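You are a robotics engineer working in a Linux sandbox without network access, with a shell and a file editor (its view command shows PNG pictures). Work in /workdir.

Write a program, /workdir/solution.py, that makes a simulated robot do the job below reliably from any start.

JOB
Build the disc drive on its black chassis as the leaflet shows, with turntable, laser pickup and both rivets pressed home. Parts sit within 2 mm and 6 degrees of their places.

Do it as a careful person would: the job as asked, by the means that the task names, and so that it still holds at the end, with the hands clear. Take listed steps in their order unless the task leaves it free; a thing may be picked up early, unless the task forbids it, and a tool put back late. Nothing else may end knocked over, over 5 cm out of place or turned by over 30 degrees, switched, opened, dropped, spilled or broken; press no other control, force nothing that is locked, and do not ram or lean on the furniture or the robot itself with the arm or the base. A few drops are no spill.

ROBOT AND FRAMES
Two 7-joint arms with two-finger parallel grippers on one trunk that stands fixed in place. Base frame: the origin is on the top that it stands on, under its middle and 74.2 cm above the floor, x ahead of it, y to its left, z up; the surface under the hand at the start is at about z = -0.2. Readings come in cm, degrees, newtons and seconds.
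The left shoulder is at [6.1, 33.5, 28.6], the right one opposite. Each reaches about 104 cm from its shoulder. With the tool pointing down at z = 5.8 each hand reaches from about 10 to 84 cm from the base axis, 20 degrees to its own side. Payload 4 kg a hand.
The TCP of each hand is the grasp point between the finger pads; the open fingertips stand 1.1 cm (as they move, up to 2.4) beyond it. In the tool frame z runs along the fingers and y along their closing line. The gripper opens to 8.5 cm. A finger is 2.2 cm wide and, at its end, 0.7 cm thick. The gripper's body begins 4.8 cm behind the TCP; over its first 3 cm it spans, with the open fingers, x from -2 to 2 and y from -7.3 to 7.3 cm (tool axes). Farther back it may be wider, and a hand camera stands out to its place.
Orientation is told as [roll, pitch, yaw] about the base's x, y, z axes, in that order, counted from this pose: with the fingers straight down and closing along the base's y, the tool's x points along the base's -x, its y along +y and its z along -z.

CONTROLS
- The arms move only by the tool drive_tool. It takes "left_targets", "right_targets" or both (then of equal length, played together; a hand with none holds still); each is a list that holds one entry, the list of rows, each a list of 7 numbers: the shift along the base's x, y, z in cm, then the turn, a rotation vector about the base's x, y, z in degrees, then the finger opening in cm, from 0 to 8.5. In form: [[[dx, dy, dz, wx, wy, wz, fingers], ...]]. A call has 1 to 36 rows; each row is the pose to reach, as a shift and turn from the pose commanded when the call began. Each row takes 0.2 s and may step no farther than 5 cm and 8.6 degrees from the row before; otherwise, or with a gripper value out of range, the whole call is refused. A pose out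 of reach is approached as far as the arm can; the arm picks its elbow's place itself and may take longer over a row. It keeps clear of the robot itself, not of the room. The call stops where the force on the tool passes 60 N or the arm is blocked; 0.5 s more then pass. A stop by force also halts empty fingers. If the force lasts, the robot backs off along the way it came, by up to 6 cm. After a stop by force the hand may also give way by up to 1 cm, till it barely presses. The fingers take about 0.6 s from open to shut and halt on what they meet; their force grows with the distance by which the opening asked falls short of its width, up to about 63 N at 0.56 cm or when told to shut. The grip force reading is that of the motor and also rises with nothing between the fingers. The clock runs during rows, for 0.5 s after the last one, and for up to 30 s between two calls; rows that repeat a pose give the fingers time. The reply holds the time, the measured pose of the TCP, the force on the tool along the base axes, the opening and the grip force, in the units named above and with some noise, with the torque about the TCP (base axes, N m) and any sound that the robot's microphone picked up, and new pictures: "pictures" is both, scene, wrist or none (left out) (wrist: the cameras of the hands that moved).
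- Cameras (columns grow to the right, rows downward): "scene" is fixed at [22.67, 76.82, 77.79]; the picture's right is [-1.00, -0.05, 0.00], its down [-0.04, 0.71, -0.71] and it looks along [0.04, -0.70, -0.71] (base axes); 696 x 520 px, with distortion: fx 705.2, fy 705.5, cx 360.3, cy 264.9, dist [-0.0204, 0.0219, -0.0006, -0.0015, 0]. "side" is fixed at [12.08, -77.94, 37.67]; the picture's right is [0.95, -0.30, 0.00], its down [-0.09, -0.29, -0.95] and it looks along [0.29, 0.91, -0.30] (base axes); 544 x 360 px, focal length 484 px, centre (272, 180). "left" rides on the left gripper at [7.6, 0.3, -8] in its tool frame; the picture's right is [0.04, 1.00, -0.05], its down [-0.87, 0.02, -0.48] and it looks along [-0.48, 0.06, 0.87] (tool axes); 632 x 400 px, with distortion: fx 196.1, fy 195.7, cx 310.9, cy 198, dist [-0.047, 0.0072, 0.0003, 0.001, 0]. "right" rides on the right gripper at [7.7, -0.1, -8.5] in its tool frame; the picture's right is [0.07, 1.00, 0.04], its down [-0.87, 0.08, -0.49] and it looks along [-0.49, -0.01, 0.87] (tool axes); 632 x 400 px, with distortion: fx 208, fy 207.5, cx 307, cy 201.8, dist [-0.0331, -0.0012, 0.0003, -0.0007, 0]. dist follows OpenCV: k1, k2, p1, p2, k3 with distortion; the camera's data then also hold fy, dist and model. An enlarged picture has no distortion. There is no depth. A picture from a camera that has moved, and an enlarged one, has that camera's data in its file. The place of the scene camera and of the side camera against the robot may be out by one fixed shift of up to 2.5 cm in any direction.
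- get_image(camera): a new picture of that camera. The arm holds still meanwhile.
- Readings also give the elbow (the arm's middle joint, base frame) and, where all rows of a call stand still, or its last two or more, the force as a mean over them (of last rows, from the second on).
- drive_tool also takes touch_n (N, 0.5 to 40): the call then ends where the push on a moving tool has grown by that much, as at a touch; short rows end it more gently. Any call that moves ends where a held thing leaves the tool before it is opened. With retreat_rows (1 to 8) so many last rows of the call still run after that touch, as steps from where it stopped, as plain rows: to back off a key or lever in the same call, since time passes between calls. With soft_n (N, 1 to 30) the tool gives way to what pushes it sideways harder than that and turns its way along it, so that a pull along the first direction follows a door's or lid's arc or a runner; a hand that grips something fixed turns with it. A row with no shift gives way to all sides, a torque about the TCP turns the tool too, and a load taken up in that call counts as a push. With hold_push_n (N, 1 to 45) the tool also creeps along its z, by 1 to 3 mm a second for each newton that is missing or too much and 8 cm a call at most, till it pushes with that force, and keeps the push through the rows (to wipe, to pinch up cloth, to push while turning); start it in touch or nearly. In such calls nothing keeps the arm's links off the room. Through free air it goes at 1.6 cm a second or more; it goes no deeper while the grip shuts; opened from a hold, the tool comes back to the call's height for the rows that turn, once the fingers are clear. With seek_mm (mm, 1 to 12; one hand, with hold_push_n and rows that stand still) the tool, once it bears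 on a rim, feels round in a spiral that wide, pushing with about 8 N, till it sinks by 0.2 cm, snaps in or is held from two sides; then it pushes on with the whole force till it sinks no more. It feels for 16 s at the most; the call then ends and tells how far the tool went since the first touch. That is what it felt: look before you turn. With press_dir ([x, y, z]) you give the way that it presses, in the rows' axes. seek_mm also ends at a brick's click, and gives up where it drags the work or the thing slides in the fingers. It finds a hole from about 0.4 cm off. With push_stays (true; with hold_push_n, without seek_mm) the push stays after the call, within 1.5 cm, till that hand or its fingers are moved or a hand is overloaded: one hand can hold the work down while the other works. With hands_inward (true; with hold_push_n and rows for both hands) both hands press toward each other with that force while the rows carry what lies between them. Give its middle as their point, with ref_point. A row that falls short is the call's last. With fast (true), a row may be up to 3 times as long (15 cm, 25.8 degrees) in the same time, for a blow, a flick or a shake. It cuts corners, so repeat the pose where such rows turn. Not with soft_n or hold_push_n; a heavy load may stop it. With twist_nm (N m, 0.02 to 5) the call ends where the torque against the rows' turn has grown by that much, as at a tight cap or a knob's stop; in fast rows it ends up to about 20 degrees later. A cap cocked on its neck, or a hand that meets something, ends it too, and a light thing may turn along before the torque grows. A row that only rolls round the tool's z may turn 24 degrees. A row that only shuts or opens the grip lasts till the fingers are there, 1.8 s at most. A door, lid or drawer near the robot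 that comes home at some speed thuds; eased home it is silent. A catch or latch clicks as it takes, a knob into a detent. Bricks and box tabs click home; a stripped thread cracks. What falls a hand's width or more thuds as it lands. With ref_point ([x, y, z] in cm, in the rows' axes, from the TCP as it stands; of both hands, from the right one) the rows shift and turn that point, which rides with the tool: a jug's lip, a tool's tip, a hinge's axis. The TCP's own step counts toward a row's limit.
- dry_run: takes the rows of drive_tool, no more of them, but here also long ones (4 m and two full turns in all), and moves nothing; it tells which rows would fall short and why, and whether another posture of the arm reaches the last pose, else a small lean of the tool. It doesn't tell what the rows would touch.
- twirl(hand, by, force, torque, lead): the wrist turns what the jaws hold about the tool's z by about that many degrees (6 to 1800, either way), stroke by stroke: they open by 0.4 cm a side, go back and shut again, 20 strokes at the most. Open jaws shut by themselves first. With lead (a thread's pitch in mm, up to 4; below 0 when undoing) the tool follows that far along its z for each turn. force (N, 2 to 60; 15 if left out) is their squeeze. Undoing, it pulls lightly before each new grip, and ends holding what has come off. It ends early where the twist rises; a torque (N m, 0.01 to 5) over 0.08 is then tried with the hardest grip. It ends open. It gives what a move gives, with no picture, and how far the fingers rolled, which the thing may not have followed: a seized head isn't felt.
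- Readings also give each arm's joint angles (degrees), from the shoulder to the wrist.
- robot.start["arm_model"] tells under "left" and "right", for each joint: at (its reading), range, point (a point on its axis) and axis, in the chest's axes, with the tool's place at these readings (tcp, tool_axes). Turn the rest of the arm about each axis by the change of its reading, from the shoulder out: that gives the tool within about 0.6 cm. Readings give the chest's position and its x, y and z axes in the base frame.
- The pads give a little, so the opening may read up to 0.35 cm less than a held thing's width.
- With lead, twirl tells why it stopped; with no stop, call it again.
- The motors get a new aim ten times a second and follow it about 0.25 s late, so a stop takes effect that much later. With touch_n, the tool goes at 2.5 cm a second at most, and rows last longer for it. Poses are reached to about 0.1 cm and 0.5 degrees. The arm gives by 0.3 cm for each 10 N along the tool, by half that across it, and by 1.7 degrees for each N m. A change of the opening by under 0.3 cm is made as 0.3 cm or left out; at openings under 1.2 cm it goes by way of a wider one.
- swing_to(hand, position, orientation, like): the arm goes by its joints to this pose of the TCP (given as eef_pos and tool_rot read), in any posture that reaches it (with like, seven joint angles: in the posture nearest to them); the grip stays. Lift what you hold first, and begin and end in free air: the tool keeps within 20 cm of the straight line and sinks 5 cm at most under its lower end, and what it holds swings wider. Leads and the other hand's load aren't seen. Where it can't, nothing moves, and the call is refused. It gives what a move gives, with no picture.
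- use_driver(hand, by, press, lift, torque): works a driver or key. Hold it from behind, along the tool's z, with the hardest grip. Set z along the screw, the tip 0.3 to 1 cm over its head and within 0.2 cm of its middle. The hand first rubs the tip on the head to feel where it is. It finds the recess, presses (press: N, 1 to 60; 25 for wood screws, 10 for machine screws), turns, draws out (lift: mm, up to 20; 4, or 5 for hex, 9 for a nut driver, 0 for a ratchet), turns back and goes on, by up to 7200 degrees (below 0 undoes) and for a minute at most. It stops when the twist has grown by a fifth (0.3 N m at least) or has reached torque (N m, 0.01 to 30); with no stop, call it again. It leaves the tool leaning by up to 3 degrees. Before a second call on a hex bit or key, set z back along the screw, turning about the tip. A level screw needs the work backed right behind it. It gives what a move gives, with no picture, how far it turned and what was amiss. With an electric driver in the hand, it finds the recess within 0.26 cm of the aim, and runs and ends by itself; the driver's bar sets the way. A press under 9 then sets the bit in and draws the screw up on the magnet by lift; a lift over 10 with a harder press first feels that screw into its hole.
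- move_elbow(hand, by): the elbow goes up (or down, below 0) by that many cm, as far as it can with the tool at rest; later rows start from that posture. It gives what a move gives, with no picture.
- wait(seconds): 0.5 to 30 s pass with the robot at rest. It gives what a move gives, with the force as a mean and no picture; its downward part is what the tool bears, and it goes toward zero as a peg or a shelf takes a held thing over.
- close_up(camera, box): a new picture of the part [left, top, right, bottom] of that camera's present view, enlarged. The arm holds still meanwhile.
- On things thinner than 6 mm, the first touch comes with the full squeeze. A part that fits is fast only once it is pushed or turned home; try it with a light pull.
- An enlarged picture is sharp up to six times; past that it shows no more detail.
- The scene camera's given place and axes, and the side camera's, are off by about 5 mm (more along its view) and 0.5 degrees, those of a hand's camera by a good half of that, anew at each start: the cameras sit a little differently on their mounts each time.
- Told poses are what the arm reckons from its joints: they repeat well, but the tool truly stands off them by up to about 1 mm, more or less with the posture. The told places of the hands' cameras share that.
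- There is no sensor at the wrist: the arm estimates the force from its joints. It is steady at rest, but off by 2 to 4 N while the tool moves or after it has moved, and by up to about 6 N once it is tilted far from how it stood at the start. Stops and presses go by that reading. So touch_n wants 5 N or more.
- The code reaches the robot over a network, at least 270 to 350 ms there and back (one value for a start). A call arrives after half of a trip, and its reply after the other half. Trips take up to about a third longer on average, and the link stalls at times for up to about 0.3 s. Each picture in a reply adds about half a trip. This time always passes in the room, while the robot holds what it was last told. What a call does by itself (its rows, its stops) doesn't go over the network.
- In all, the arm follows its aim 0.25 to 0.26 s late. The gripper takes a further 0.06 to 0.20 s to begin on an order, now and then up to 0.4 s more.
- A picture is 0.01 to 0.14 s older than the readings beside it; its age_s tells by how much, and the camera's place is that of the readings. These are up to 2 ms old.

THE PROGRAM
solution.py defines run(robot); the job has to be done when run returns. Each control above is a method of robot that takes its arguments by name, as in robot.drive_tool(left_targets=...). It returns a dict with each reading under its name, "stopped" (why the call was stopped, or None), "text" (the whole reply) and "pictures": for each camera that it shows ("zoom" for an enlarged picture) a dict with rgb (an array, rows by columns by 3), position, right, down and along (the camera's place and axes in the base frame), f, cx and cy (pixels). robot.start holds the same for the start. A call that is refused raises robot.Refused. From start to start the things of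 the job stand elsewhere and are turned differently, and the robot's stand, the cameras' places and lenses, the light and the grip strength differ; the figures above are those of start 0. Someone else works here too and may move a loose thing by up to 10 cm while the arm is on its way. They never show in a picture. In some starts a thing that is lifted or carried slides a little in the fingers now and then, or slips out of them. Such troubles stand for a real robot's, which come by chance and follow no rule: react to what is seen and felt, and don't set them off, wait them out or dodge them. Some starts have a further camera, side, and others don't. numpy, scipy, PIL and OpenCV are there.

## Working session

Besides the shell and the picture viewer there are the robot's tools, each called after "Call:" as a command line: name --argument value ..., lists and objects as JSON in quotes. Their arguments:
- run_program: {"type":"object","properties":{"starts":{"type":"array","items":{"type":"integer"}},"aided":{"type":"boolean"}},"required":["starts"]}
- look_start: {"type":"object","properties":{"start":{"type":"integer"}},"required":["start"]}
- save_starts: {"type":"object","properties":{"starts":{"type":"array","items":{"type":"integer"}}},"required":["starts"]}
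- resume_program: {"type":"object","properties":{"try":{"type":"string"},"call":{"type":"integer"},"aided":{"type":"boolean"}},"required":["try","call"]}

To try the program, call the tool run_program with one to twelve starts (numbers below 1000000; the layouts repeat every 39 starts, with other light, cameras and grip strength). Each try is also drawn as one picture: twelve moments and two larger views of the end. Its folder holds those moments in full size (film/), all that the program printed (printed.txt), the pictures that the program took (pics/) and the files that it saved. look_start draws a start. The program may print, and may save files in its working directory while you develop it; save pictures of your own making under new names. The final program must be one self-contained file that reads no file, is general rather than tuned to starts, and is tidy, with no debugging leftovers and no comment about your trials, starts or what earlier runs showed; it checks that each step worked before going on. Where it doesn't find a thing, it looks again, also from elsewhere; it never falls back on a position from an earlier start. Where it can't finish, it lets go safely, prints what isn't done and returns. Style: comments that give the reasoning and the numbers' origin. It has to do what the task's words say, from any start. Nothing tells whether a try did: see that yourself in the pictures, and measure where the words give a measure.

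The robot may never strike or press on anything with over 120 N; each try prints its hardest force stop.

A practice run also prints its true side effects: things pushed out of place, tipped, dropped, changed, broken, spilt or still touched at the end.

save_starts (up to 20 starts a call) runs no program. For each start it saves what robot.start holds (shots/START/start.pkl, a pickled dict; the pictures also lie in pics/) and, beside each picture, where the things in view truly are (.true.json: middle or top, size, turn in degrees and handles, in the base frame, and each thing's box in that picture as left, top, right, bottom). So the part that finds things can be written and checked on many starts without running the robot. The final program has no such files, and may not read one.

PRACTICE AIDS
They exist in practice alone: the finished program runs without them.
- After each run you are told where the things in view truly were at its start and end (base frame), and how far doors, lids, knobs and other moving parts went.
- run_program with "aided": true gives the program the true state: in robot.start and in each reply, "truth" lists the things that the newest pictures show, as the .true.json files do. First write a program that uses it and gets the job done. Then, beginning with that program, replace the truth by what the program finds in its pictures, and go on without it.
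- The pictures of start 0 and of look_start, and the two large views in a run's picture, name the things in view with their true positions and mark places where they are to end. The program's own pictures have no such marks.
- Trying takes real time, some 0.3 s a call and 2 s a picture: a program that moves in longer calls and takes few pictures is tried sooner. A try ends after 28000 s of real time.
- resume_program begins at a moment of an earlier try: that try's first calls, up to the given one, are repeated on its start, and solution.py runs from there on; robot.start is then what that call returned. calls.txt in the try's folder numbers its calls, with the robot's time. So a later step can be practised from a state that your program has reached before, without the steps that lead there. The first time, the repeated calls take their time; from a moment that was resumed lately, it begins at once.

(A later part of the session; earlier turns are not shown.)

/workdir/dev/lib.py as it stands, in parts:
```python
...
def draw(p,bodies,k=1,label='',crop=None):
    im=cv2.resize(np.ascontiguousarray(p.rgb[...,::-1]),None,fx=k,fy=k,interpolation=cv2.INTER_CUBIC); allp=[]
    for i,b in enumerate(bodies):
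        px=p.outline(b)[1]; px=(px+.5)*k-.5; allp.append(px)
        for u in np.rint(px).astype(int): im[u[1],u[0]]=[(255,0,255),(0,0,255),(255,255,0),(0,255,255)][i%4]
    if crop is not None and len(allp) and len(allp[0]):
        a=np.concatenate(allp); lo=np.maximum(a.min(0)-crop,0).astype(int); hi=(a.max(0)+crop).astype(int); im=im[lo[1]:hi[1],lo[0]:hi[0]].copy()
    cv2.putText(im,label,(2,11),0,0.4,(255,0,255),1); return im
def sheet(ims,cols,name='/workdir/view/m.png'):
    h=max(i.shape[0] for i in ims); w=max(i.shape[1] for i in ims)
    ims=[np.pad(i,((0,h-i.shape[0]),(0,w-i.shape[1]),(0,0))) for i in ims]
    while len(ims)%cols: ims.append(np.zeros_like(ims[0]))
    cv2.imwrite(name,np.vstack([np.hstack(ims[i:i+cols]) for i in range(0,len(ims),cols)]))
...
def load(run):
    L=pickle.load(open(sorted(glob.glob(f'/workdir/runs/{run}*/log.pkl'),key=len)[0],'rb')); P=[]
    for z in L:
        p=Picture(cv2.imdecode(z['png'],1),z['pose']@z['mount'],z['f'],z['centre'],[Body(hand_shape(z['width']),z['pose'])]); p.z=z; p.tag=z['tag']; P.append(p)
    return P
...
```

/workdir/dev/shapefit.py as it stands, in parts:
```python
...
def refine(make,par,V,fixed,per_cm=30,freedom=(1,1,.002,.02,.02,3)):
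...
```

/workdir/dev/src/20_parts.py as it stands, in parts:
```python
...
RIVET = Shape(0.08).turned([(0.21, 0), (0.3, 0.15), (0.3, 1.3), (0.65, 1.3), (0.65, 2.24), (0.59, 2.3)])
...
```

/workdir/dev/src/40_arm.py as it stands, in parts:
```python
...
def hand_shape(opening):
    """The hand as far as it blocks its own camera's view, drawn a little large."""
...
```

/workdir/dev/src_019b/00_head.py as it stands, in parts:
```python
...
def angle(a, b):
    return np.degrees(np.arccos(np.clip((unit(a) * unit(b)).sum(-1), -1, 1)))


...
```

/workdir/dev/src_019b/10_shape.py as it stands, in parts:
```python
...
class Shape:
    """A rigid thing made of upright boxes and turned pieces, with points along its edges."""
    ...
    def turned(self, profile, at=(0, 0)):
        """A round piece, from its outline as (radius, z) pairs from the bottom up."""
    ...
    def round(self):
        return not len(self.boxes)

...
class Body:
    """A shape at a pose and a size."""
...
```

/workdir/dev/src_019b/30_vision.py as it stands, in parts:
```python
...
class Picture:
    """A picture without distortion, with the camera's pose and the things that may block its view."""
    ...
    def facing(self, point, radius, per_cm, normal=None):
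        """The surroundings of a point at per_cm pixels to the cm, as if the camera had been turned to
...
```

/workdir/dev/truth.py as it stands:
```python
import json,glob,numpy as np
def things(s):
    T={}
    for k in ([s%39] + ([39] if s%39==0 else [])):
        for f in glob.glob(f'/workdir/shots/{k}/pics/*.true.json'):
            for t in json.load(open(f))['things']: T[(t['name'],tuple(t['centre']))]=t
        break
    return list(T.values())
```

```bash
cd /workdir && cat dev/src/50_room.py; cat dev/resume.py; cat dev/x_tru.py; cat dev/lib.py; cat dev/holes.py; cat dev/sub.py
```

```text
# ------------------------------------------------------------------------------------------------
# Getting about
# ------------------------------------------------------------------------------------------------

class Room:
    """What stands round the hands, and the moves that keep clear of it. One arm works at a time."""

    def __init__(self, robot):
        self.arms = Arm(robot, 'right'), Arm(robot, 'left')
        self.arm = self.arms[0]     # the one at work
        stands = Shape(5).turned([(6.5, -1), (6.5, 22)])    # the mast's foot between the arms
        for arm in self.arms:
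            x, y = arm.shoulder[:2]
            stands.turned([(5.7, -1), (5.7, 20), (9, 20), (9, 70)], (x, y))     # with the room that the robot keeps free
            stands.box((x - 5.2, x + 5.2), (y - 5.2, y + 5.2), (-1, 1.5))
        self.things = {'stands': Body(stands, np.eye(4))}    # by name; parts by their Part
        self.table = HIGH - 14      # till the top has been looked at, the hands stay well above it

    def clearances(self, balls, poses, without=None, far=2.5):
        """For each pose and each ball, how far it stays from everything, up to far."""
        centres = balls[:, :3] @ poses[:, :3, :3].transpose(0, 2, 1) + poses[:, None, :3, 3]
        gaps = centres[..., 2] - self.table - balls[:, 3]
        for name, body in self.things.items():
            near = norm(centres - body.middle) - balls[:, 3] < body.radius + far
            if name is not without and near.any():
                radii = np.broadcast_to(balls[:, 3], near.shape)[near]
                gaps[near] = np.minimum(gaps[near], body.distance(centres[near], radii + far) - radii)
        return np.minimum(gaps, far)

    def space(self, points, without):
        """How far these points lie from everything but the ground."""
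        return np.min([body.distance(points) for name, body in self.things.items() if name not in (without, 'board')], 0)

    def bulk(self, arm):
        """The balls of a hand as it is now, and as it will be once its fingers have moved."""
        return np.r_[hand_balls(arm.width, arm.mount), skin(arm.held) if arm.held else hand_balls(arm.opening, arm.mount)]

    def route(self, arm, start, goal, balls, without=None):
        """The corners of the shortest clear way between two poses, or None. It may rise at the start,
        come down at the end, and go by one pose between them at which the arm is at ease."""
        ends = np.array([start, goal])
        a, b = arm.coordinates(ends)
        end_gaps, slack = self.clearances(balls, ends, without).min(1), min(arm.slack(ends).min(), 1) - 1

        @functools.cache
        def clear(*leg):
            poses = arm.steps(np.array(leg), 1.2, 4)
            if arm.slack(poses).min() < slack:
                return False
            # The arm cuts corners at speed, so it gets 1.5 cm, except where it leaves or nears an end.
            away = norm(poses[:, None, :3, 3] - ends[:, :3, 3])
            aside = norm(poses[:, None, :2, 3] - ends[:, :2, 3])
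            wanted = np.minimum(1.5, (np.minimum(end_gaps - 0.15, 0.4) + 0.25 * aside + 0.02 * away).min(1))
            return (self.clearances(balls, poses, without, far=1.6).min(1) >= wanted).all()

        firsts, lasts = ([end + (0, 0, up, 0, 0, 0) for up in (0, 3, 7, 13, 22)] for end in (a, b))
        vias = [[np.r_[radius, c[1], z, 0, 0, c[5]]] for c in np.linspace(a, b, 5)
                for radius in (38, 47, 56) for z in (16, 26, HIGH)]
        ways = [np.array([a, first, *via, last, b]) for first, via, last in itertools.product(firsts, [[]] + vias, lasts)]
        for corners in sorted(ways, key=lambda way: norm(np.diff(way[:, :3], axis=0)).sum() + 10 * len(way)):
            if all(clear(tuple(p), tuple(q)) for p, q in zip(corners, corners[1:])):
                return corners
        return None

    def follow(self, arm, corners):
        """Drives along a route. Each corner is held for a row, and the elbow is put right after
        every 70 degrees of turning."""
        poses = []
        for leg in zip(corners, corners[1:]):
            if norm(leg[1] - leg[0]) > 0.02:
                poses += poses[-1:] + list(arm.steps(leg, 4.7, 8.1))
        while poses:
            count = next((i for i, pose in enumerate(poses) if norm(change(arm.pose, pose)[3:]) > 70), len(poses))
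            stop = arm.drive(poses[:count])
            if stop:
                raise Trouble('the %s hand stopped on its way: %s' % (arm.side, stop))
            arm.raise_elbow()
            if count == len(poses) or not arm.near(poses[count - 1], 1, 4):
                return
            poses = poses[count - 1:]

    def travel(self, arm, goal):
        if arm is not self.arm:
            self.park()
            self.arm = arm
        for _ in range(3):
            corners = self.route(arm, arm.command, goal, self.bulk(arm))
            if corners is None:
                break
            self.follow(arm, corners)
            if arm.near(goal, 0.5, 2.5):
                return
        arm.doubt += 0.5
        raise Trouble('the %s hand found no way to its goal' % arm.side)

    def park(self):
        self.travel(self.arm, self.arm.park)
        self.arm.unflip()

    def view_from(self, point, distance, arms=None, toward=None, unlike=(), spin=None):
        """Takes a hand to the handiest free pose from which its camera sees a point.

        The fingers fill the lower half of the picture, so the point is put 15 degrees above its middle.
        toward is the wanted direction of view; without it the tool points down, or else leans a little.
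        unlike lists places of the camera to keep away from; spin is the wanted turn of the last joint.
        """
        choices = []
        for arm in arms or self.arms:
            sight = arm.mount[:3, :3] @ SIGHT
            poses = []
            leans = [np.zeros(3)] + [22 * turn(a * Z)[:3, 0] for a in range(0, 360, 90)] * (toward is None)
            for lean, yaw in itertools.product(leans, range(0, 360, 30)):
                pose = turn(lean) @ turn(yaw * Z) @ DOWN
                if toward is not None:
                    pose = turn(swing(pose[:3, :3] @ sight, toward)) @ pose
                poses.append(moved(pose, point - pose[:3, :3] @ (arm.mount[:3, 3] + distance * sight)))
            poses = np.array(poses)
            arm.opening = WIDEST
            for pose in poses[(arm.slack(poses) > 5) & (self.clearances(self.bulk(arm), poses).min(1) > 1.5)]:
                eye = apply(pose, arm.mount[:3, 3])
                novelty = min([angle(eye - point, other - point) for other in unlike] + [22])
                cost = arm.effort(pose) + 4 * (arm is not self.arm) + 6 * arm.doubt + 0.12 * angle(eye - point, Z) - 0.5 * novelty
                if spin is not None:
                    c = arm.coordinates(pose)
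                    cost += 0.1 * abs(c[5] - c[1] - 180 - spin) + 0.3 * norm(c[3:5])
                choices.append((cost, arm, pose))
        for _, arm, pose in sorted(choices, key=lambda choice: choice[0])[:6]:
            if self.route(arm, arm.command, pose, self.bulk(arm)) is not None:
                return self.travel(arm, pose)
        raise Trouble('no hand can get its camera there')

    def in_view(self, point, distance):
        """Whether the camera at work has a good view of a point as it stands."""
        camera = self.arm.pose @ self.arm.mount
        p = apply(inv(camera), point)
        return (0.75 < norm(p) / distance < 1.2 and angle(camera[:3, 3] - point, Z) < 30
                and (abs(unit(p) - SIGHT)[:2] < (0.42, 0.15)).all())

    def see(self, point, radius, subject=None):
        """A picture from the hand at work that knows which things, but for its subject, block the view."""
        picture = self.arm.look(point, radius)
        picture.blockers += [body for name, body in self.things.items()
                             if name != subject and (name == 'chassis' or name in PARTS)]
        return picture

    def see_part(self, part, body):
        return self.see(body.middle, min(body.radius + 1.5, 6), part)
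# resume.py EXPERIMENT.py RUN:call ... : solution.py that restores the room at those moments and calls experiment(job, part)
exec(open('dev/lib.py').read())
import re
S={}
for a in sys.argv[2:]:
    run,call=a.split(':'); call=int(call); L=[z for z in pickle.load(open(f'runs/{run}/log.pkl','rb'))]; txt=open(f'runs/{run}/log.txt',errors='ignore').read()
    clock=[float(l.split()[1]) for l in open(f'runs/{run}/calls.txt') if l.split() and l.split()[0]==str(call)][0]
    B=[z for z in L if z['n']<=call]; ch=[z for z in B if ('refit' in z['tag'] or 'sight_seat' in z['tag'] and len(z['px'][0])>150)][-1]['bodies'][0]
    h=[z for z in B if 'in_hand' in z['tag']][-1]; sides={}; gains={}; side=None
    for l in txt.split('\n'):
        m=re.match(r'  #(\d+) \S+ ([lr]) ',l)
        if m: side=m.group(2); n=int(m.group(1)); 
        if m and n<=call: act=side
        if l.startswith('lay_out'): gains[side]=eval(l[l.rindex('['):])
    S[clock]=dict(ch=ch[0].tolist(),size=float(ch[1]),held=(inv(h['pose'])@h['bodies'][0][0]).tolist(),part=B[-1]['tag'].split(':')[0],side=act,gains=gains,mounts={z['side'][0]:z['mount'].tolist() for z in L})
os.system('sh dev/build.sh')
open('solution.py','a').write('\n_S=%r\n'%S+open(sys.argv[1]).read()+'''
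def _run(robot):
    s=_S[min(_S,key=lambda c:abs(c-robot.start['clock']))]; room=Room(robot)
    for a in room.arms:
        a.mount=np.array(s['mounts'][a.side[0]]); a.gains=np.array(s['gains'][a.side[0]]); a.opening=a.width
    arm=room.arm=room.arms[s['side']=='l']; lay_out(room,Body(CHASSIS,np.array(s['ch']),s['size']))
    room.things['leaflet']=Body(LEAFLET_BULK,behind_board(room)@shift((5,0,0)))
    job=Job(room); part=[p for p in PARTS if p.name==s['part']][0]; _TAG[0]=part.name
    for p in PARTS[:PARTS.index(part)]:
        job.survey.loose.remove(p); room.things[p]=job.seat(p)
        if p.shape is BRIDGE: room.things['chassis']=Body(CHASSIS.joined(room.things.pop(p).shape,p.seat),room.things['chassis'].pose,s['size'])
    if arm.holding: arm.held=Body(part.shape,np.array(s['held']),s['size']); arm.opening=s['size']*1.6-0.12 if part.soft else arm.width-0.4
    experiment(job,part)
''')
def experiment(job,part):
    arm=job.room.arm; goals=seat_goals(part,job.seat(part)); dbg('== rivet x 0'); job.chassis=job.room.things['chassis']
    def tru(tag):
        r=arm.robot.get_image(camera=arm.side)
        for t in r.get('truth',[]):
            if 'rivet' in t['name'] and t['centre'][2]>4 or tag=='start' and 'bridge' in t['name']: dbg('TRUE',tag,{k:v for k,v in t.items() if k not in('box','name','handles')}, arm.held and arm.load.middle)
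    tru('start')
    pose=job.seat_for(part,arm.load).pose@inv(arm.held.pose)
    arm.straight(moved(arm.pose,1.8*Z),0.5); tru('hover'); job.in_hand(part,ON_THE_WAY); tru('fitted')
    e=job.ease
    def ease(u): tru('down'); e(u); tru('eased')
    job.ease=ease
    job.insert(part,goals,Stance(pose,arm.width+1,0.62)); job.behold(part); tru('end')
    for tw in (unit(np.array([0,-1,-0.5])),):
        job.room.view_from(job.seat(part).middle,14,[arm],toward=tw); p=job.room.see(job.seat(part).middle+Z,2); show(p,job.room.things[part])
# dev loader: everything from src + helpers
import glob,pickle,sys,os,time,json
for _f in sorted(glob.glob('/workdir/dev/src/*.py')): exec(compile(open(_f).read(),_f,'exec'))
np.set_printoptions(precision=2,suppress=True,linewidth=170)
sys.path.insert(0,'/workdir/dev')
from truth import things
def cam_of(z):
    T=np.eye(4); U,_,V=np.linalg.svd(np.c_[z['right'],z['down'],z['along']]); T[:3,:3]=U@V; T[:3,3]=z['position']; return T
def pic_of(z): return Picture(z['rgb'],cam_of(z),z['f'],(z['cx']-0.5,z['cy']-0.5))
def draw(p,bodies,k=1,label='',crop=None):
    im=cv2.resize(np.ascontiguousarray(p.rgb[...,::-1]),None,fx=k,fy=k,interpolation=cv2.INTER_CUBIC); allp=[]
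    for i,b in enumerate(bodies):
        px=p.outline(b)[1]; px=(px+.5)*k-.5; allp.append(px)
        for u in np.rint(px).astype(int): im[u[1],u[0]]=[(255,0,255),(0,0,255),(255,255,0),(0,255,255)][i%4]
    if crop is not None and len(allp) and len(allp[0]):
        a=np.concatenate(allp); lo=np.maximum(a.min(0)-crop,0).astype(int); hi=(a.max(0)+crop).astype(int); im=im[lo[1]:hi[1],lo[0]:hi[0]].copy()
    cv2.putText(im,label,(2,11),0,0.4,(255,0,255),1); return im
def sheet(ims,cols,name='/workdir/view/m.png'):
    h=max(i.shape[0] for i in ims); w=max(i.shape[1] for i in ims)
    ims=[np.pad(i,((0,h-i.shape[0]),(0,w-i.shape[1]),(0,0))) for i in ims]
    while len(ims)%cols: ims.append(np.zeros_like(ims[0]))
    cv2.imwrite(name,np.vstack([np.hstack(ims[i:i+cols]) for i in range(0,len(ims),cols)]))
def tri(ps,us):
    A=np.zeros((3,3));b=np.zeros(3)
    for p,u in zip(ps,us):
        d=unit(p.rays(u)); M=np.eye(3)-np.outer(d,d); A+=M; b+=M@p.eye
    return np.linalg.solve(A,b)
if os.path.exists('/workdir/view/m.png'): os.remove('/workdir/view/m.png')
def load(run):
    L=pickle.load(open(sorted(glob.glob(f'/workdir/runs/{run}*/log.pkl'),key=len)[0],'rb')); P=[]
    for z in L:
        p=Picture(cv2.imdecode(z['png'],1),z['pose']@z['mount'],z['f'],z['centre'],[Body(hand_shape(z['width']),z['pose'])]); p.z=z; p.tag=z['tag']; P.append(p)
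    return P
RUNS=sorted(os.path.basename(os.path.dirname(f)) for f in glob.glob('/workdir/runs/00[89]*/log.pkl'))
def start_of(run): return int(run.split('start')[1])
def true_chassis(s):
    t=[t for t in things(s) if t['name']=='drive chassis'][0]
    return Body(CHASSIS,shift([*t['centre'][:2],t['foot_top_z'][0]])@turn(t['yaw']*Z),t['size'][0]/22.4)
def calibrated(r):
    c=pickle.load(open('/workdir/dev/cal.pkl','rb'))[r]; P=load(r); ch=Body(CHASSIS,c['pose'],c['size'])
    for p in P: p.camera=p.z['pose']@c[p.z['side']]
    W={}
    for p in P:
        if p.tag=='cal':
            u=p.project(ch.world([(x,y,1.1) for x in range(1,7) for y in range(-2,3)])).astype(int); c=np.median(p.rgb[u[:,1],u[:,0]],0); W.setdefault(p.z['side'],[]).append(c/c.mean())
    for p in P: w=np.mean(W[p.z['side']],0); p.rgb=np.clip(p.rgb*w.max()/w,0,255).astype(np.uint8)
    return P,ch
exec(open('dev/lib.py').read())
# collects rivet hover pictures: (run, in_hand picture, chassis before, chassis after)
D=[]
for r in sorted(glob.glob('runs/01[689]_*')):
    run=os.path.basename(r)
    if not os.path.exists(r+'/log.pkl'): continue
    L=pickle.load(open(r+'/log.pkl','rb')); base={}; last=None
    for i,z in enumerate(L):
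        if 'refit' in z['tag']:
            if 'rivet' in z['tag']:
                first=not any('refit' in y['tag'] for y in L[i-3:i-1])
                D.append(dict(run=run,q=L[i-1],p=z,base=base.get(z['side'],last),before=last,first=first))
            else: base[z['side']]=z['bodies'][0]
            last=z['bodies'][0]
pickle.dump(D,open('dev/holes.pkl','wb')); print(len(D),sum(d['first'] for d in D))
def sub(p,a,b):
    import glob
    p=glob.glob(f'/workdir/dev/src/{p}*')[0] if p[0].isdigit() else p
    s=open(p).read(); assert s.count(a)==1,(p,a,s.count(a)); open(p,'w').write(s.replace(a,b))
def block(p,start,end,new):
    "replace from start up to (not including) end"
    import glob
    p=glob.glob(f'/workdir/dev/src/{p}*')[0] if p[0].isdigit() else p
    s=open(p).read(); assert s.count(start)==1,(p,start,s.count(start)); i=s.index(start); j=s.index(end,i+1) if end else len(s); open(p,'w').write(s[:i]+new+s[j:])
```

```bash
cd /workdir && cat dev/shapefit.py; cat dev/holefit.py | head -40; cat dev/trace.py; cat dev/riv
```

```text
exec(open('dev/lib.py').read())
import functools
load=functools.cache(load)
def views_of(key,runs,n=30,tilt=0):
    "views of parts lying on the ground: before the grip and right after it"
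    V=[]
    for r in runs:
        P=load(r)
        for p,q in zip(P,P[1:]):
            if key in p.tag.split(':')[0] and p.tag.endswith(':pick') and q.tag.endswith('in_hand'):
                T,s=p.z['bodies'][0]
                if abs(angle(T[:3,2],Z)-tilt)<(1.5 if tilt==0 else 4): V+=[[p,T,s],[q,T,s]]
    return V[::max(1,len(V)//n)|1]
def refine(make,par,V,fixed,per_cm=30,freedom=(1,1,.002,.02,.02,3)):
    names=list(par); x=np.array([par[n] for n in names],float); free=[i for i,n in enumerate(names) if n not in fixed]
    sh=make(*x); V=[[p.facing(Body(sh,T,s).middle,sh.radius+.7,min(per_cm,p.pixels_per_cm(T[:3,3]))),T,s] for p,T,s in V]
    def total(x,upd=False):
        sh=make(*x); t=[]
        for v in V:
            f=fit([v[0]],Body(sh,v[1],v[2]),freedom,.12); t.append(f.match)
            if upd: v[1]=f.body.pose
        return np.mean(t)
    total(x,True); b=total(x,True); print(len(V),'start %.3f'%b)
    for st in (.04,.02,.01,.005):
        for i in free:
            for sg in (1,-1):
                ok=False
                while True:
                    y=x.copy(); y[i]+=sg*st; t=total(y)
                    if t>b+.001: x=y; b=total(x,True); ok=True
                    else: break
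                if ok: break
    print('end %.3f'%b,dict(zip(names,x.round(3).tolist())),flush=True)
    sh=make(*x); d=[change(T,fit([p],Body(sh,T,s),(1,1,1,5,5,5),.15).body.pose) for p,T,s in V]; print('free fit',np.mean(d,0),np.std(d,0))
    return [draw(p,[Body(make(*x),T,s)],2.5) for p,T,s in V]
R12=sorted(os.path.basename(r) for r in glob.glob('runs/012_*'))
exec(open('dev/lib.py').read())
D=[d for d in pickle.load(open('dev/holes.pkl','rb')) if d['first']]; ims=[]
def pic(z): 
    p=Picture(cv2.imdecode(z['png'],1),z['pose']@z['mount'],z['f'],z['centre'],[Body(hand_shape(z['width']),z['pose'])]); p.z=z; return p
D.sort(key=lambda d:-angle(d['q']['pose'][:3,2],-Z))
HOLE=Shape(0.04).turned([(0.335,-0.01),(0.335,0)])
import re
for d in D:
    if d['run'].endswith('122') and d['q']['n']>1000: continue
    q=pic(d['q']); rv=Body(RIVET,*q.z['bodies'][0]); 
    hole=np.array((PARTS[-2] if 'rear' in q.z['tag'] else PARTS[-1]).seat)+(0,0,1.3)
    b,a=Body(CHASSIS,*d['base']),Body(CHASSIS,*d['p']['bodies'][0]); q.blockers=[rv]
    ray=unit(b.world(hole)-q.eye); h=unit(ray*(1,1,0)); A=np.array([h,np.cross(Z,h),Z])
    g=Body(HOLE,b.pose@shift(hole*b.size),b.size)
    f=fit([q],slide(q,g,0.25,ray)[1],(0.1,0.1,0.001,0.01,0.01,0.01),0.1,axes=turn(swing(Z,-ray))[:3,:3])
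    res=f.body.middle-a.world(hole); res-=ray*(res@ray)
    txt=open('runs/%s/log.txt'%d['run'],errors='ignore').read(); m=re.search(r'  #%d .*?\ndown \[([^\]]*)\] entry ([\d.]+)'%(q.z['n']+2),txt,re.S)
    print(d['run'][9:],q.z['n'],'lean %d gl %d'%(angle(q.z['pose'][:3,2],-Z),angle(ray,-Z)),'wide',A@(a.world(hole)-b.world(hole)),'hole',A@(f.body.middle-g.middle),'m %.2f s %d'%(f.match,f.score),'res %.2f'%norm(res),'in %.2f'%(float(m.group(2))-float(m.group(1).split(',')[2])) if m else '')


# ---- dev tracing (not part of the final program) ----
import pickle as _pickle, time as _time
_LOG=[]; _TXT=open('log.txt','w'); _T0=_time.time()
def dbg(*a):
    print(*[np.round(x,2).tolist() if isinstance(x,(np.ndarray,float,np.floating)) else x for x in a],file=_TXT,flush=True)
class _Tr:
    def __init__(s,r): s.r=r; s.start=r.start; s.Refused=r.Refused; s.n=0; s.clock=0
    def __getattr__(s,k):
        def f(**kw):
            try: r=getattr(s.r,k)(**kw)
            except s.Refused as e: dbg('   REFUSED',k,e); raise
            s.n+=1
            if k in('close_up','get_image'): return r
            if k=='dry_run': dbg('  #%d dry'%s.n,r['text'][:300]); return r
            h=kw.get('hand') or ('left' if 'left_targets' in kw else 'right'); rows=kw.get(h+'_targets',[[[]]])[0]; s.clock=r['clock']
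            ex={a:b for a,b in r.items() if not a.startswith(('left','right','chest','text','clock','pictures','truth','stopped','stops so'))}
            dbg('  #%d %.0f/%.0fs'%(s.n,r['clock'],_time.time()-_T0),h[0],k[:5],len(rows),{a:b for a,b in kw.items() if 'targets' not in a and a!='hand'} or '',r[h+'_eef_pos'],r[h+'_tool_rot'],'F',r[h+'_force'],'w',r[h+'_width'],r[h+'_gripper_force'],'q',[int(v) for v in r[h+'_joint angles']],(r['stopped'] or '')[:160],ex or '')
            return r
        return f
_look=Arm.look
def _look2(self,point,radius,*a,**k):
    p=_look(self,point,radius,*a,**k)
    if p is not None:
        p.index=len(_LOG)
        _LOG.append(dict(n=self.robot.n,side=self.side,pose=self.pose,told=self.told_mount,mount=self.mount,f=p.f,centre=p.centre,png=cv2.imencode('.png',p.rgb)[1],width=self.width,point=np.array(point),tag=_TAG[0]))
    return p
def show(p,*bodies):
    import sys
    _LOG[p.index].setdefault('px',[]).extend(p.outline(b)[1].astype(np.float16) for b in bodies); _LOG[p.index]['tag']=_TAG[0]+':'+sys._getframe(1).f_code.co_name
    _LOG[p.index].setdefault('bodies',[]).extend((b.pose,b.size) for b in bodies)
_att=Job.bring
def _att2(self,part,*a,**k): _TAG[0]=part.name; return _att(self,part,*a,**k)
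Job.bring=_att2
_gr=Survey.grounded
def _gr2(self,pics,body,*a,**k):
    b=_gr(self,pics,body,*a,**k); dbg('grounded',change(body.pose,b.pose))
    for p in pics: show(p,b)
    return b
Survey.grounded=_gr2
_sc=Survey.scan
def _sc2(self,*a,**k):
    m=self.missing(); t=_time.time(); _sc(self,*a,**k); dbg('scan',a[0],a[1:],'%.0fs'%(_time.time()-t),[(p.name,self.room.things[p].middle.round(1).tolist()) for p in m if p in self.room.things])
Survey.scan=_sc2
_lo=lay_out
def lay_out(room,c): dbg('lay_out',c.pose[:3,3],heading(c.pose[:3,0]),round(c.size,4),change(room.arm.told_mount,room.arm.mount),room.arm.gains); _lo(room,c)
_fl=find_leaflet
def find_leaflet(room): _fl(room); b=room.things['leaflet']; dbg('leaflet',b.shape is LEAFLET_BULK,room.things['chassis'].local(b.pose[:3,3]),b.size)
_TAG=['']
Arm.look=_look2
_run=run
def run(robot):
    try: _run(_Tr(robot))
    finally: _pickle.dump(_LOG,open('log.pkl','wb'))
#!/bin/sh
# riv BATCH : rivet digest
for r in /workdir/runs/$1*; do echo "$(basename $r | cut -c10-): $(/workdir/dev/lg $(basename $r) | awk '/^  #/{n=$1} /^==/{d=($0~/rivet/); if(d)printf "| %s%s ",substr($2,1,1),$NF} d&&/^plan/{printf "%s%s%d/%d ",($2=="True"?"I":"S"),substr($4,1,1),$5,$6} d&&/^nudge/{printf "N "} d&&/^down/{printf "d%s ",$4} d&&/^load/{printf "F%s,%s,%s ",$2,$3,$4} d&&/^sought/{printf "seek "} d&&/^behold/{printf "b%s/%s ",$2,$7} d&&/heard/{printf "H "} d&&/^TROUBLE/{printf "T%s ",n}' | cut -c1-${2:-600})"; done
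```

```bash
cd /workdir && python3 - <<'E'
exec(open('dev/lib.py').read())
for s in range(0,39,4):
    T=things(s); c=[t for t in T if t['name']=='drive chassis'][0]; k=c['size'][0]/22.4
    for t in T:
        if 'rivet' in t['name']: print(s,round(k,3),t['name'],t['size'],np.array(t['size'])/k,t.get('tilt'))
E
```

```text
0 1.076 push rivet [1.4, 1.4, 2.5] [1.3  1.3  2.32] 90
0 1.076 push rivet [1.4, 1.4, 2.5] [1.3  1.3  2.32] 90
4 0.938 push rivet [1.2, 1.2, 2.2] [1.28 1.28 2.35] 90
4 0.938 push rivet [1.2, 1.2, 2.2] [1.28 1.28 2.35] 90
8 1.04 push rivet [1.4, 1.4, 2.4] [1.35 1.35 2.31] 90
8 1.04 push rivet [1.4, 1.4, 2.4] [1.35 1.35 2.31] 90
12 0.982 push rivet [1.3, 1.3, 2.3] [1.32 1.32 2.34] 90
12 0.982 push rivet [1.3, 1.3, 2.3] [1.32 1.32 2.34] 90
16 1.04 push rivet [1.4, 1.4, 2.4] [1.35 1.35 2.31] 90
16 1.04 push rivet [1.4, 1.4, 2.4] [1.35 1.35 2.31] 90
20 1.004 push rivet [1.3, 1.3, 2.3] [1.29 1.29 2.29] 90
20 1.004 push rivet [1.3, 1.3, 2.3] [1.29 1.29 2.29] 90
24 0.924 push rivet [1.2, 1.2, 2.1] [1.3  1.3  2.27] 90
24 0.924 push rivet [1.2, 1.2, 2.1] [1.3  1.3  2.27] 90
28 1.036 push rivet [1.3, 1.3, 2.4] [1.26 1.26 2.32] 116
28 1.036 push rivet [1.3, 1.3, 2.4] [1.26 1.26 2.32] 90
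32 0.969 push rivet [1.3, 1.3, 2.2] [1.34 1.34 2.27] 90
32 0.969 push rivet [1.3, 1.3, 2.2] [1.34 1.34 2.27] 90
36 1.018 push rivet [1.3, 1.3, 2.3] [1.28 1.28 2.26] 90
36 1.018 push rivet [1.3, 1.3, 2.3] [1.28 1.28 2.26] 90
```

```bash
cd /workdir && cat > dev/rv.py <<'E'
exec(open('dev/lib.py').read())
# collect rivet pictures: pick, grip, hover sequences
D=[]
for r in sorted(glob.glob('runs/01[689]_*')):
    run=os.path.basename(r)
    if not os.path.exists(r+'/log.pkl'): continue
    L=pickle.load(open(r+'/log.pkl','rb'))
    for i,z in enumerate(L[:-2]):
        if 'rivet' in z['tag'] and z['tag'].endswith(':pick') and L[i+1]['tag'].endswith('in_hand'):
            D.append(dict(run=run,pick=z,grip=L[i+1],hover=L[i+2] if L[i+2]['tag'].endswith('in_hand') else None))
pickle.dump(D,open('dev/rv.pkl','wb')); print(len(D),sum(d['hover'] is not None for d in D))
E
python3 dev/rv.py; cat > dev/rvv.py <<'E'
exec(open('dev/lib.py').read())
D=[d for d in pickle.load(open('dev/rv.pkl','rb')) if d['hover']]
def pic(z): 
    p=Picture(cv2.imdecode(z['png'],1),z['pose']@z['mount'],z['f'],z['centre'],[Body(hand_shape(z['width']),z['pose'])]); p.z=z; return p
ims=[]
for d in D[::len(D)//8][:8]:
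    for k in ('pick','grip','hover'):
        p=pic(d[k]); b=Body(RIVET,*d[k]['bodies'][0]); q=p.facing(b.middle,1.7,30)
        ims.append(draw(q,[b],2.4,d['run'][9:]+' '+k+' %d'%angle(d[k]['pose'][:3,2],-Z)))
sheet(ims,6)
E
python3 dev/rvv.py
```

```text
122 67
```

View /workdir/view/m.png

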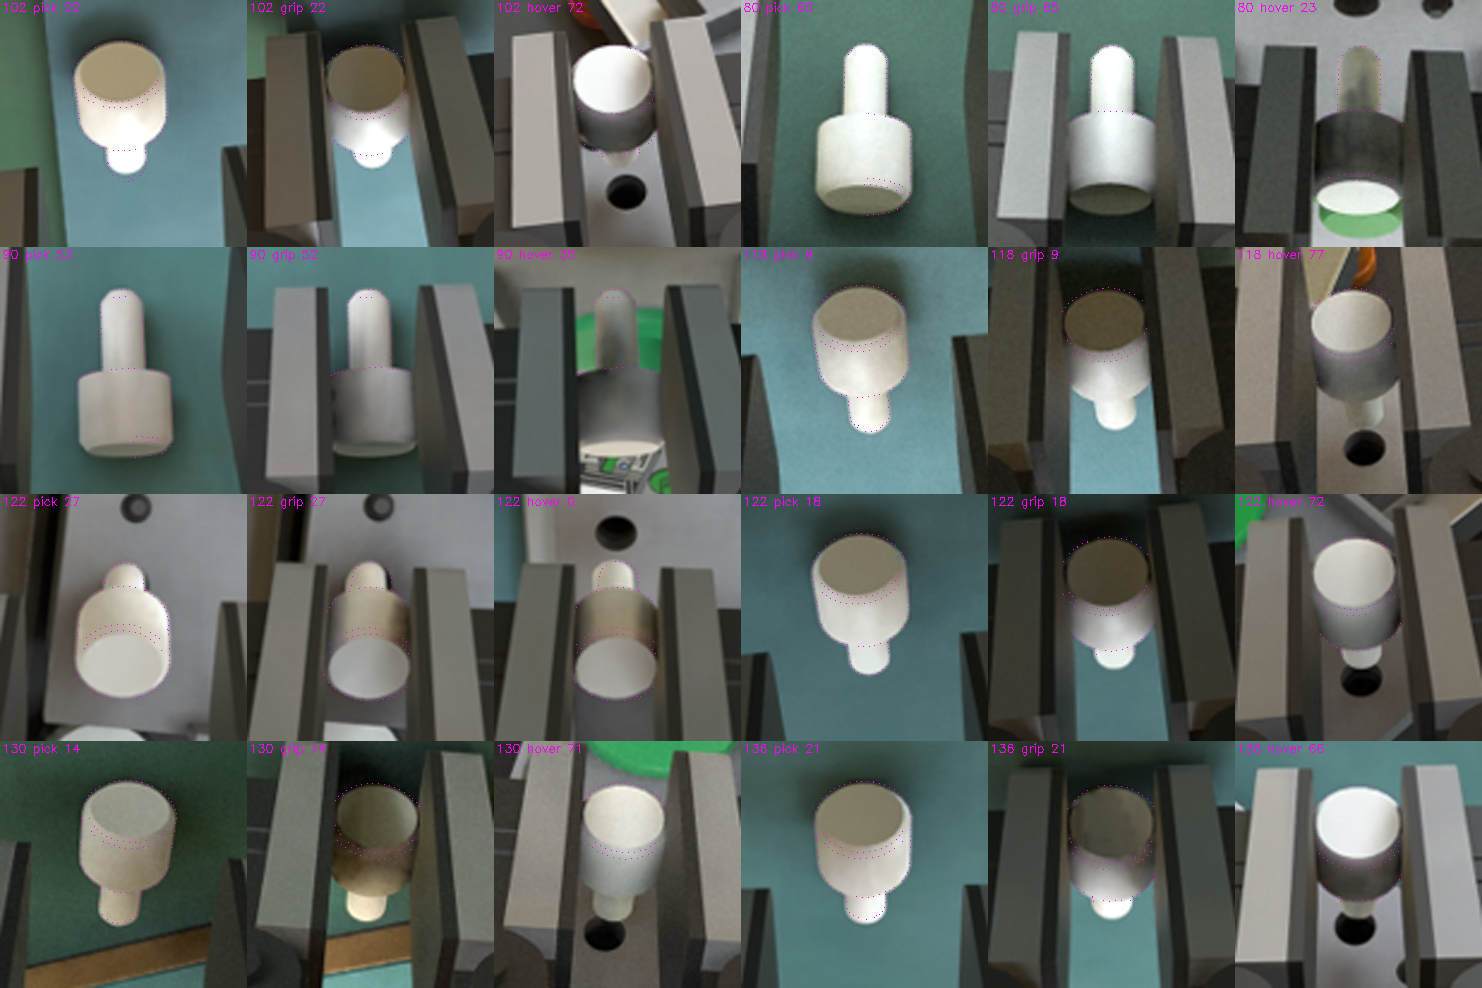

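```bash
cd /workdir && cat > dev/rvf.py <<'E'
exec(open('dev/shapefit.py').read())
D=pickle.load(open('dev/rv.pkl','rb'))
def pic(z): 
    p=Picture(cv2.imdecode(z['png'],1),z['pose']@z['mount'],z['f'],z['centre'],[Body(hand_shape(z['width']),z['pose'])]); p.z=z; return p
V=[]
for d in D:
    T,s=d['pick']['bodies'][0]
    if abs(angle(T[:3,2],Z)-90)<1: V.append([pic(d['pick']),T,s])
print(len(V), sorted(int(angle(v[1][:3,2],v[0].eye-v[1][:3,3])) for v in V))
V=V[::2]
def make(rt,ht,rs,ls,rh,dr,dz,L): return Shape(0.08).turned([(rt,0),(rs,ht),(rs,ls),(rh,ls),(rh,L-dz),(rh-dr,L)])
ims=refine(make,dict(rt=.2,ht=.15,rs=.3,ls=1.3,rh=.65,dr=.1,dz=.1,L=2.3),V,[])
sheet(ims[:18],6)
E
OMP_NUM_THREADS=1 timeout 550 python3 dev/rvf.py
```

```text
46 [11, 36, 36, 36, 37, 39, 40, 40, 40, 40, 40, 40, 41, 41, 41, 41, 41, 42, 42, 43, 51, 51, 54, 57, 57, 57, 61, 61, 66, 67, 68, 68, 71, 82, 84, 85, 85, 85, 87, 94, 95, 111, 112, 114, 115, 116]
23 start 0.720
end 0.730 {'rt': 0.2, 'ht': 0.13, 'rs': 0.3, 'ls': 1.3, 'rh': 0.65, 'dr': 0.1, 'dz': 0.12, 'L': 2.31}
free fit [-0.   -0.01 -0.    0.    0.07  0.  ] [0.03 0.03 0.06 0.51 0.46 0.08]
```

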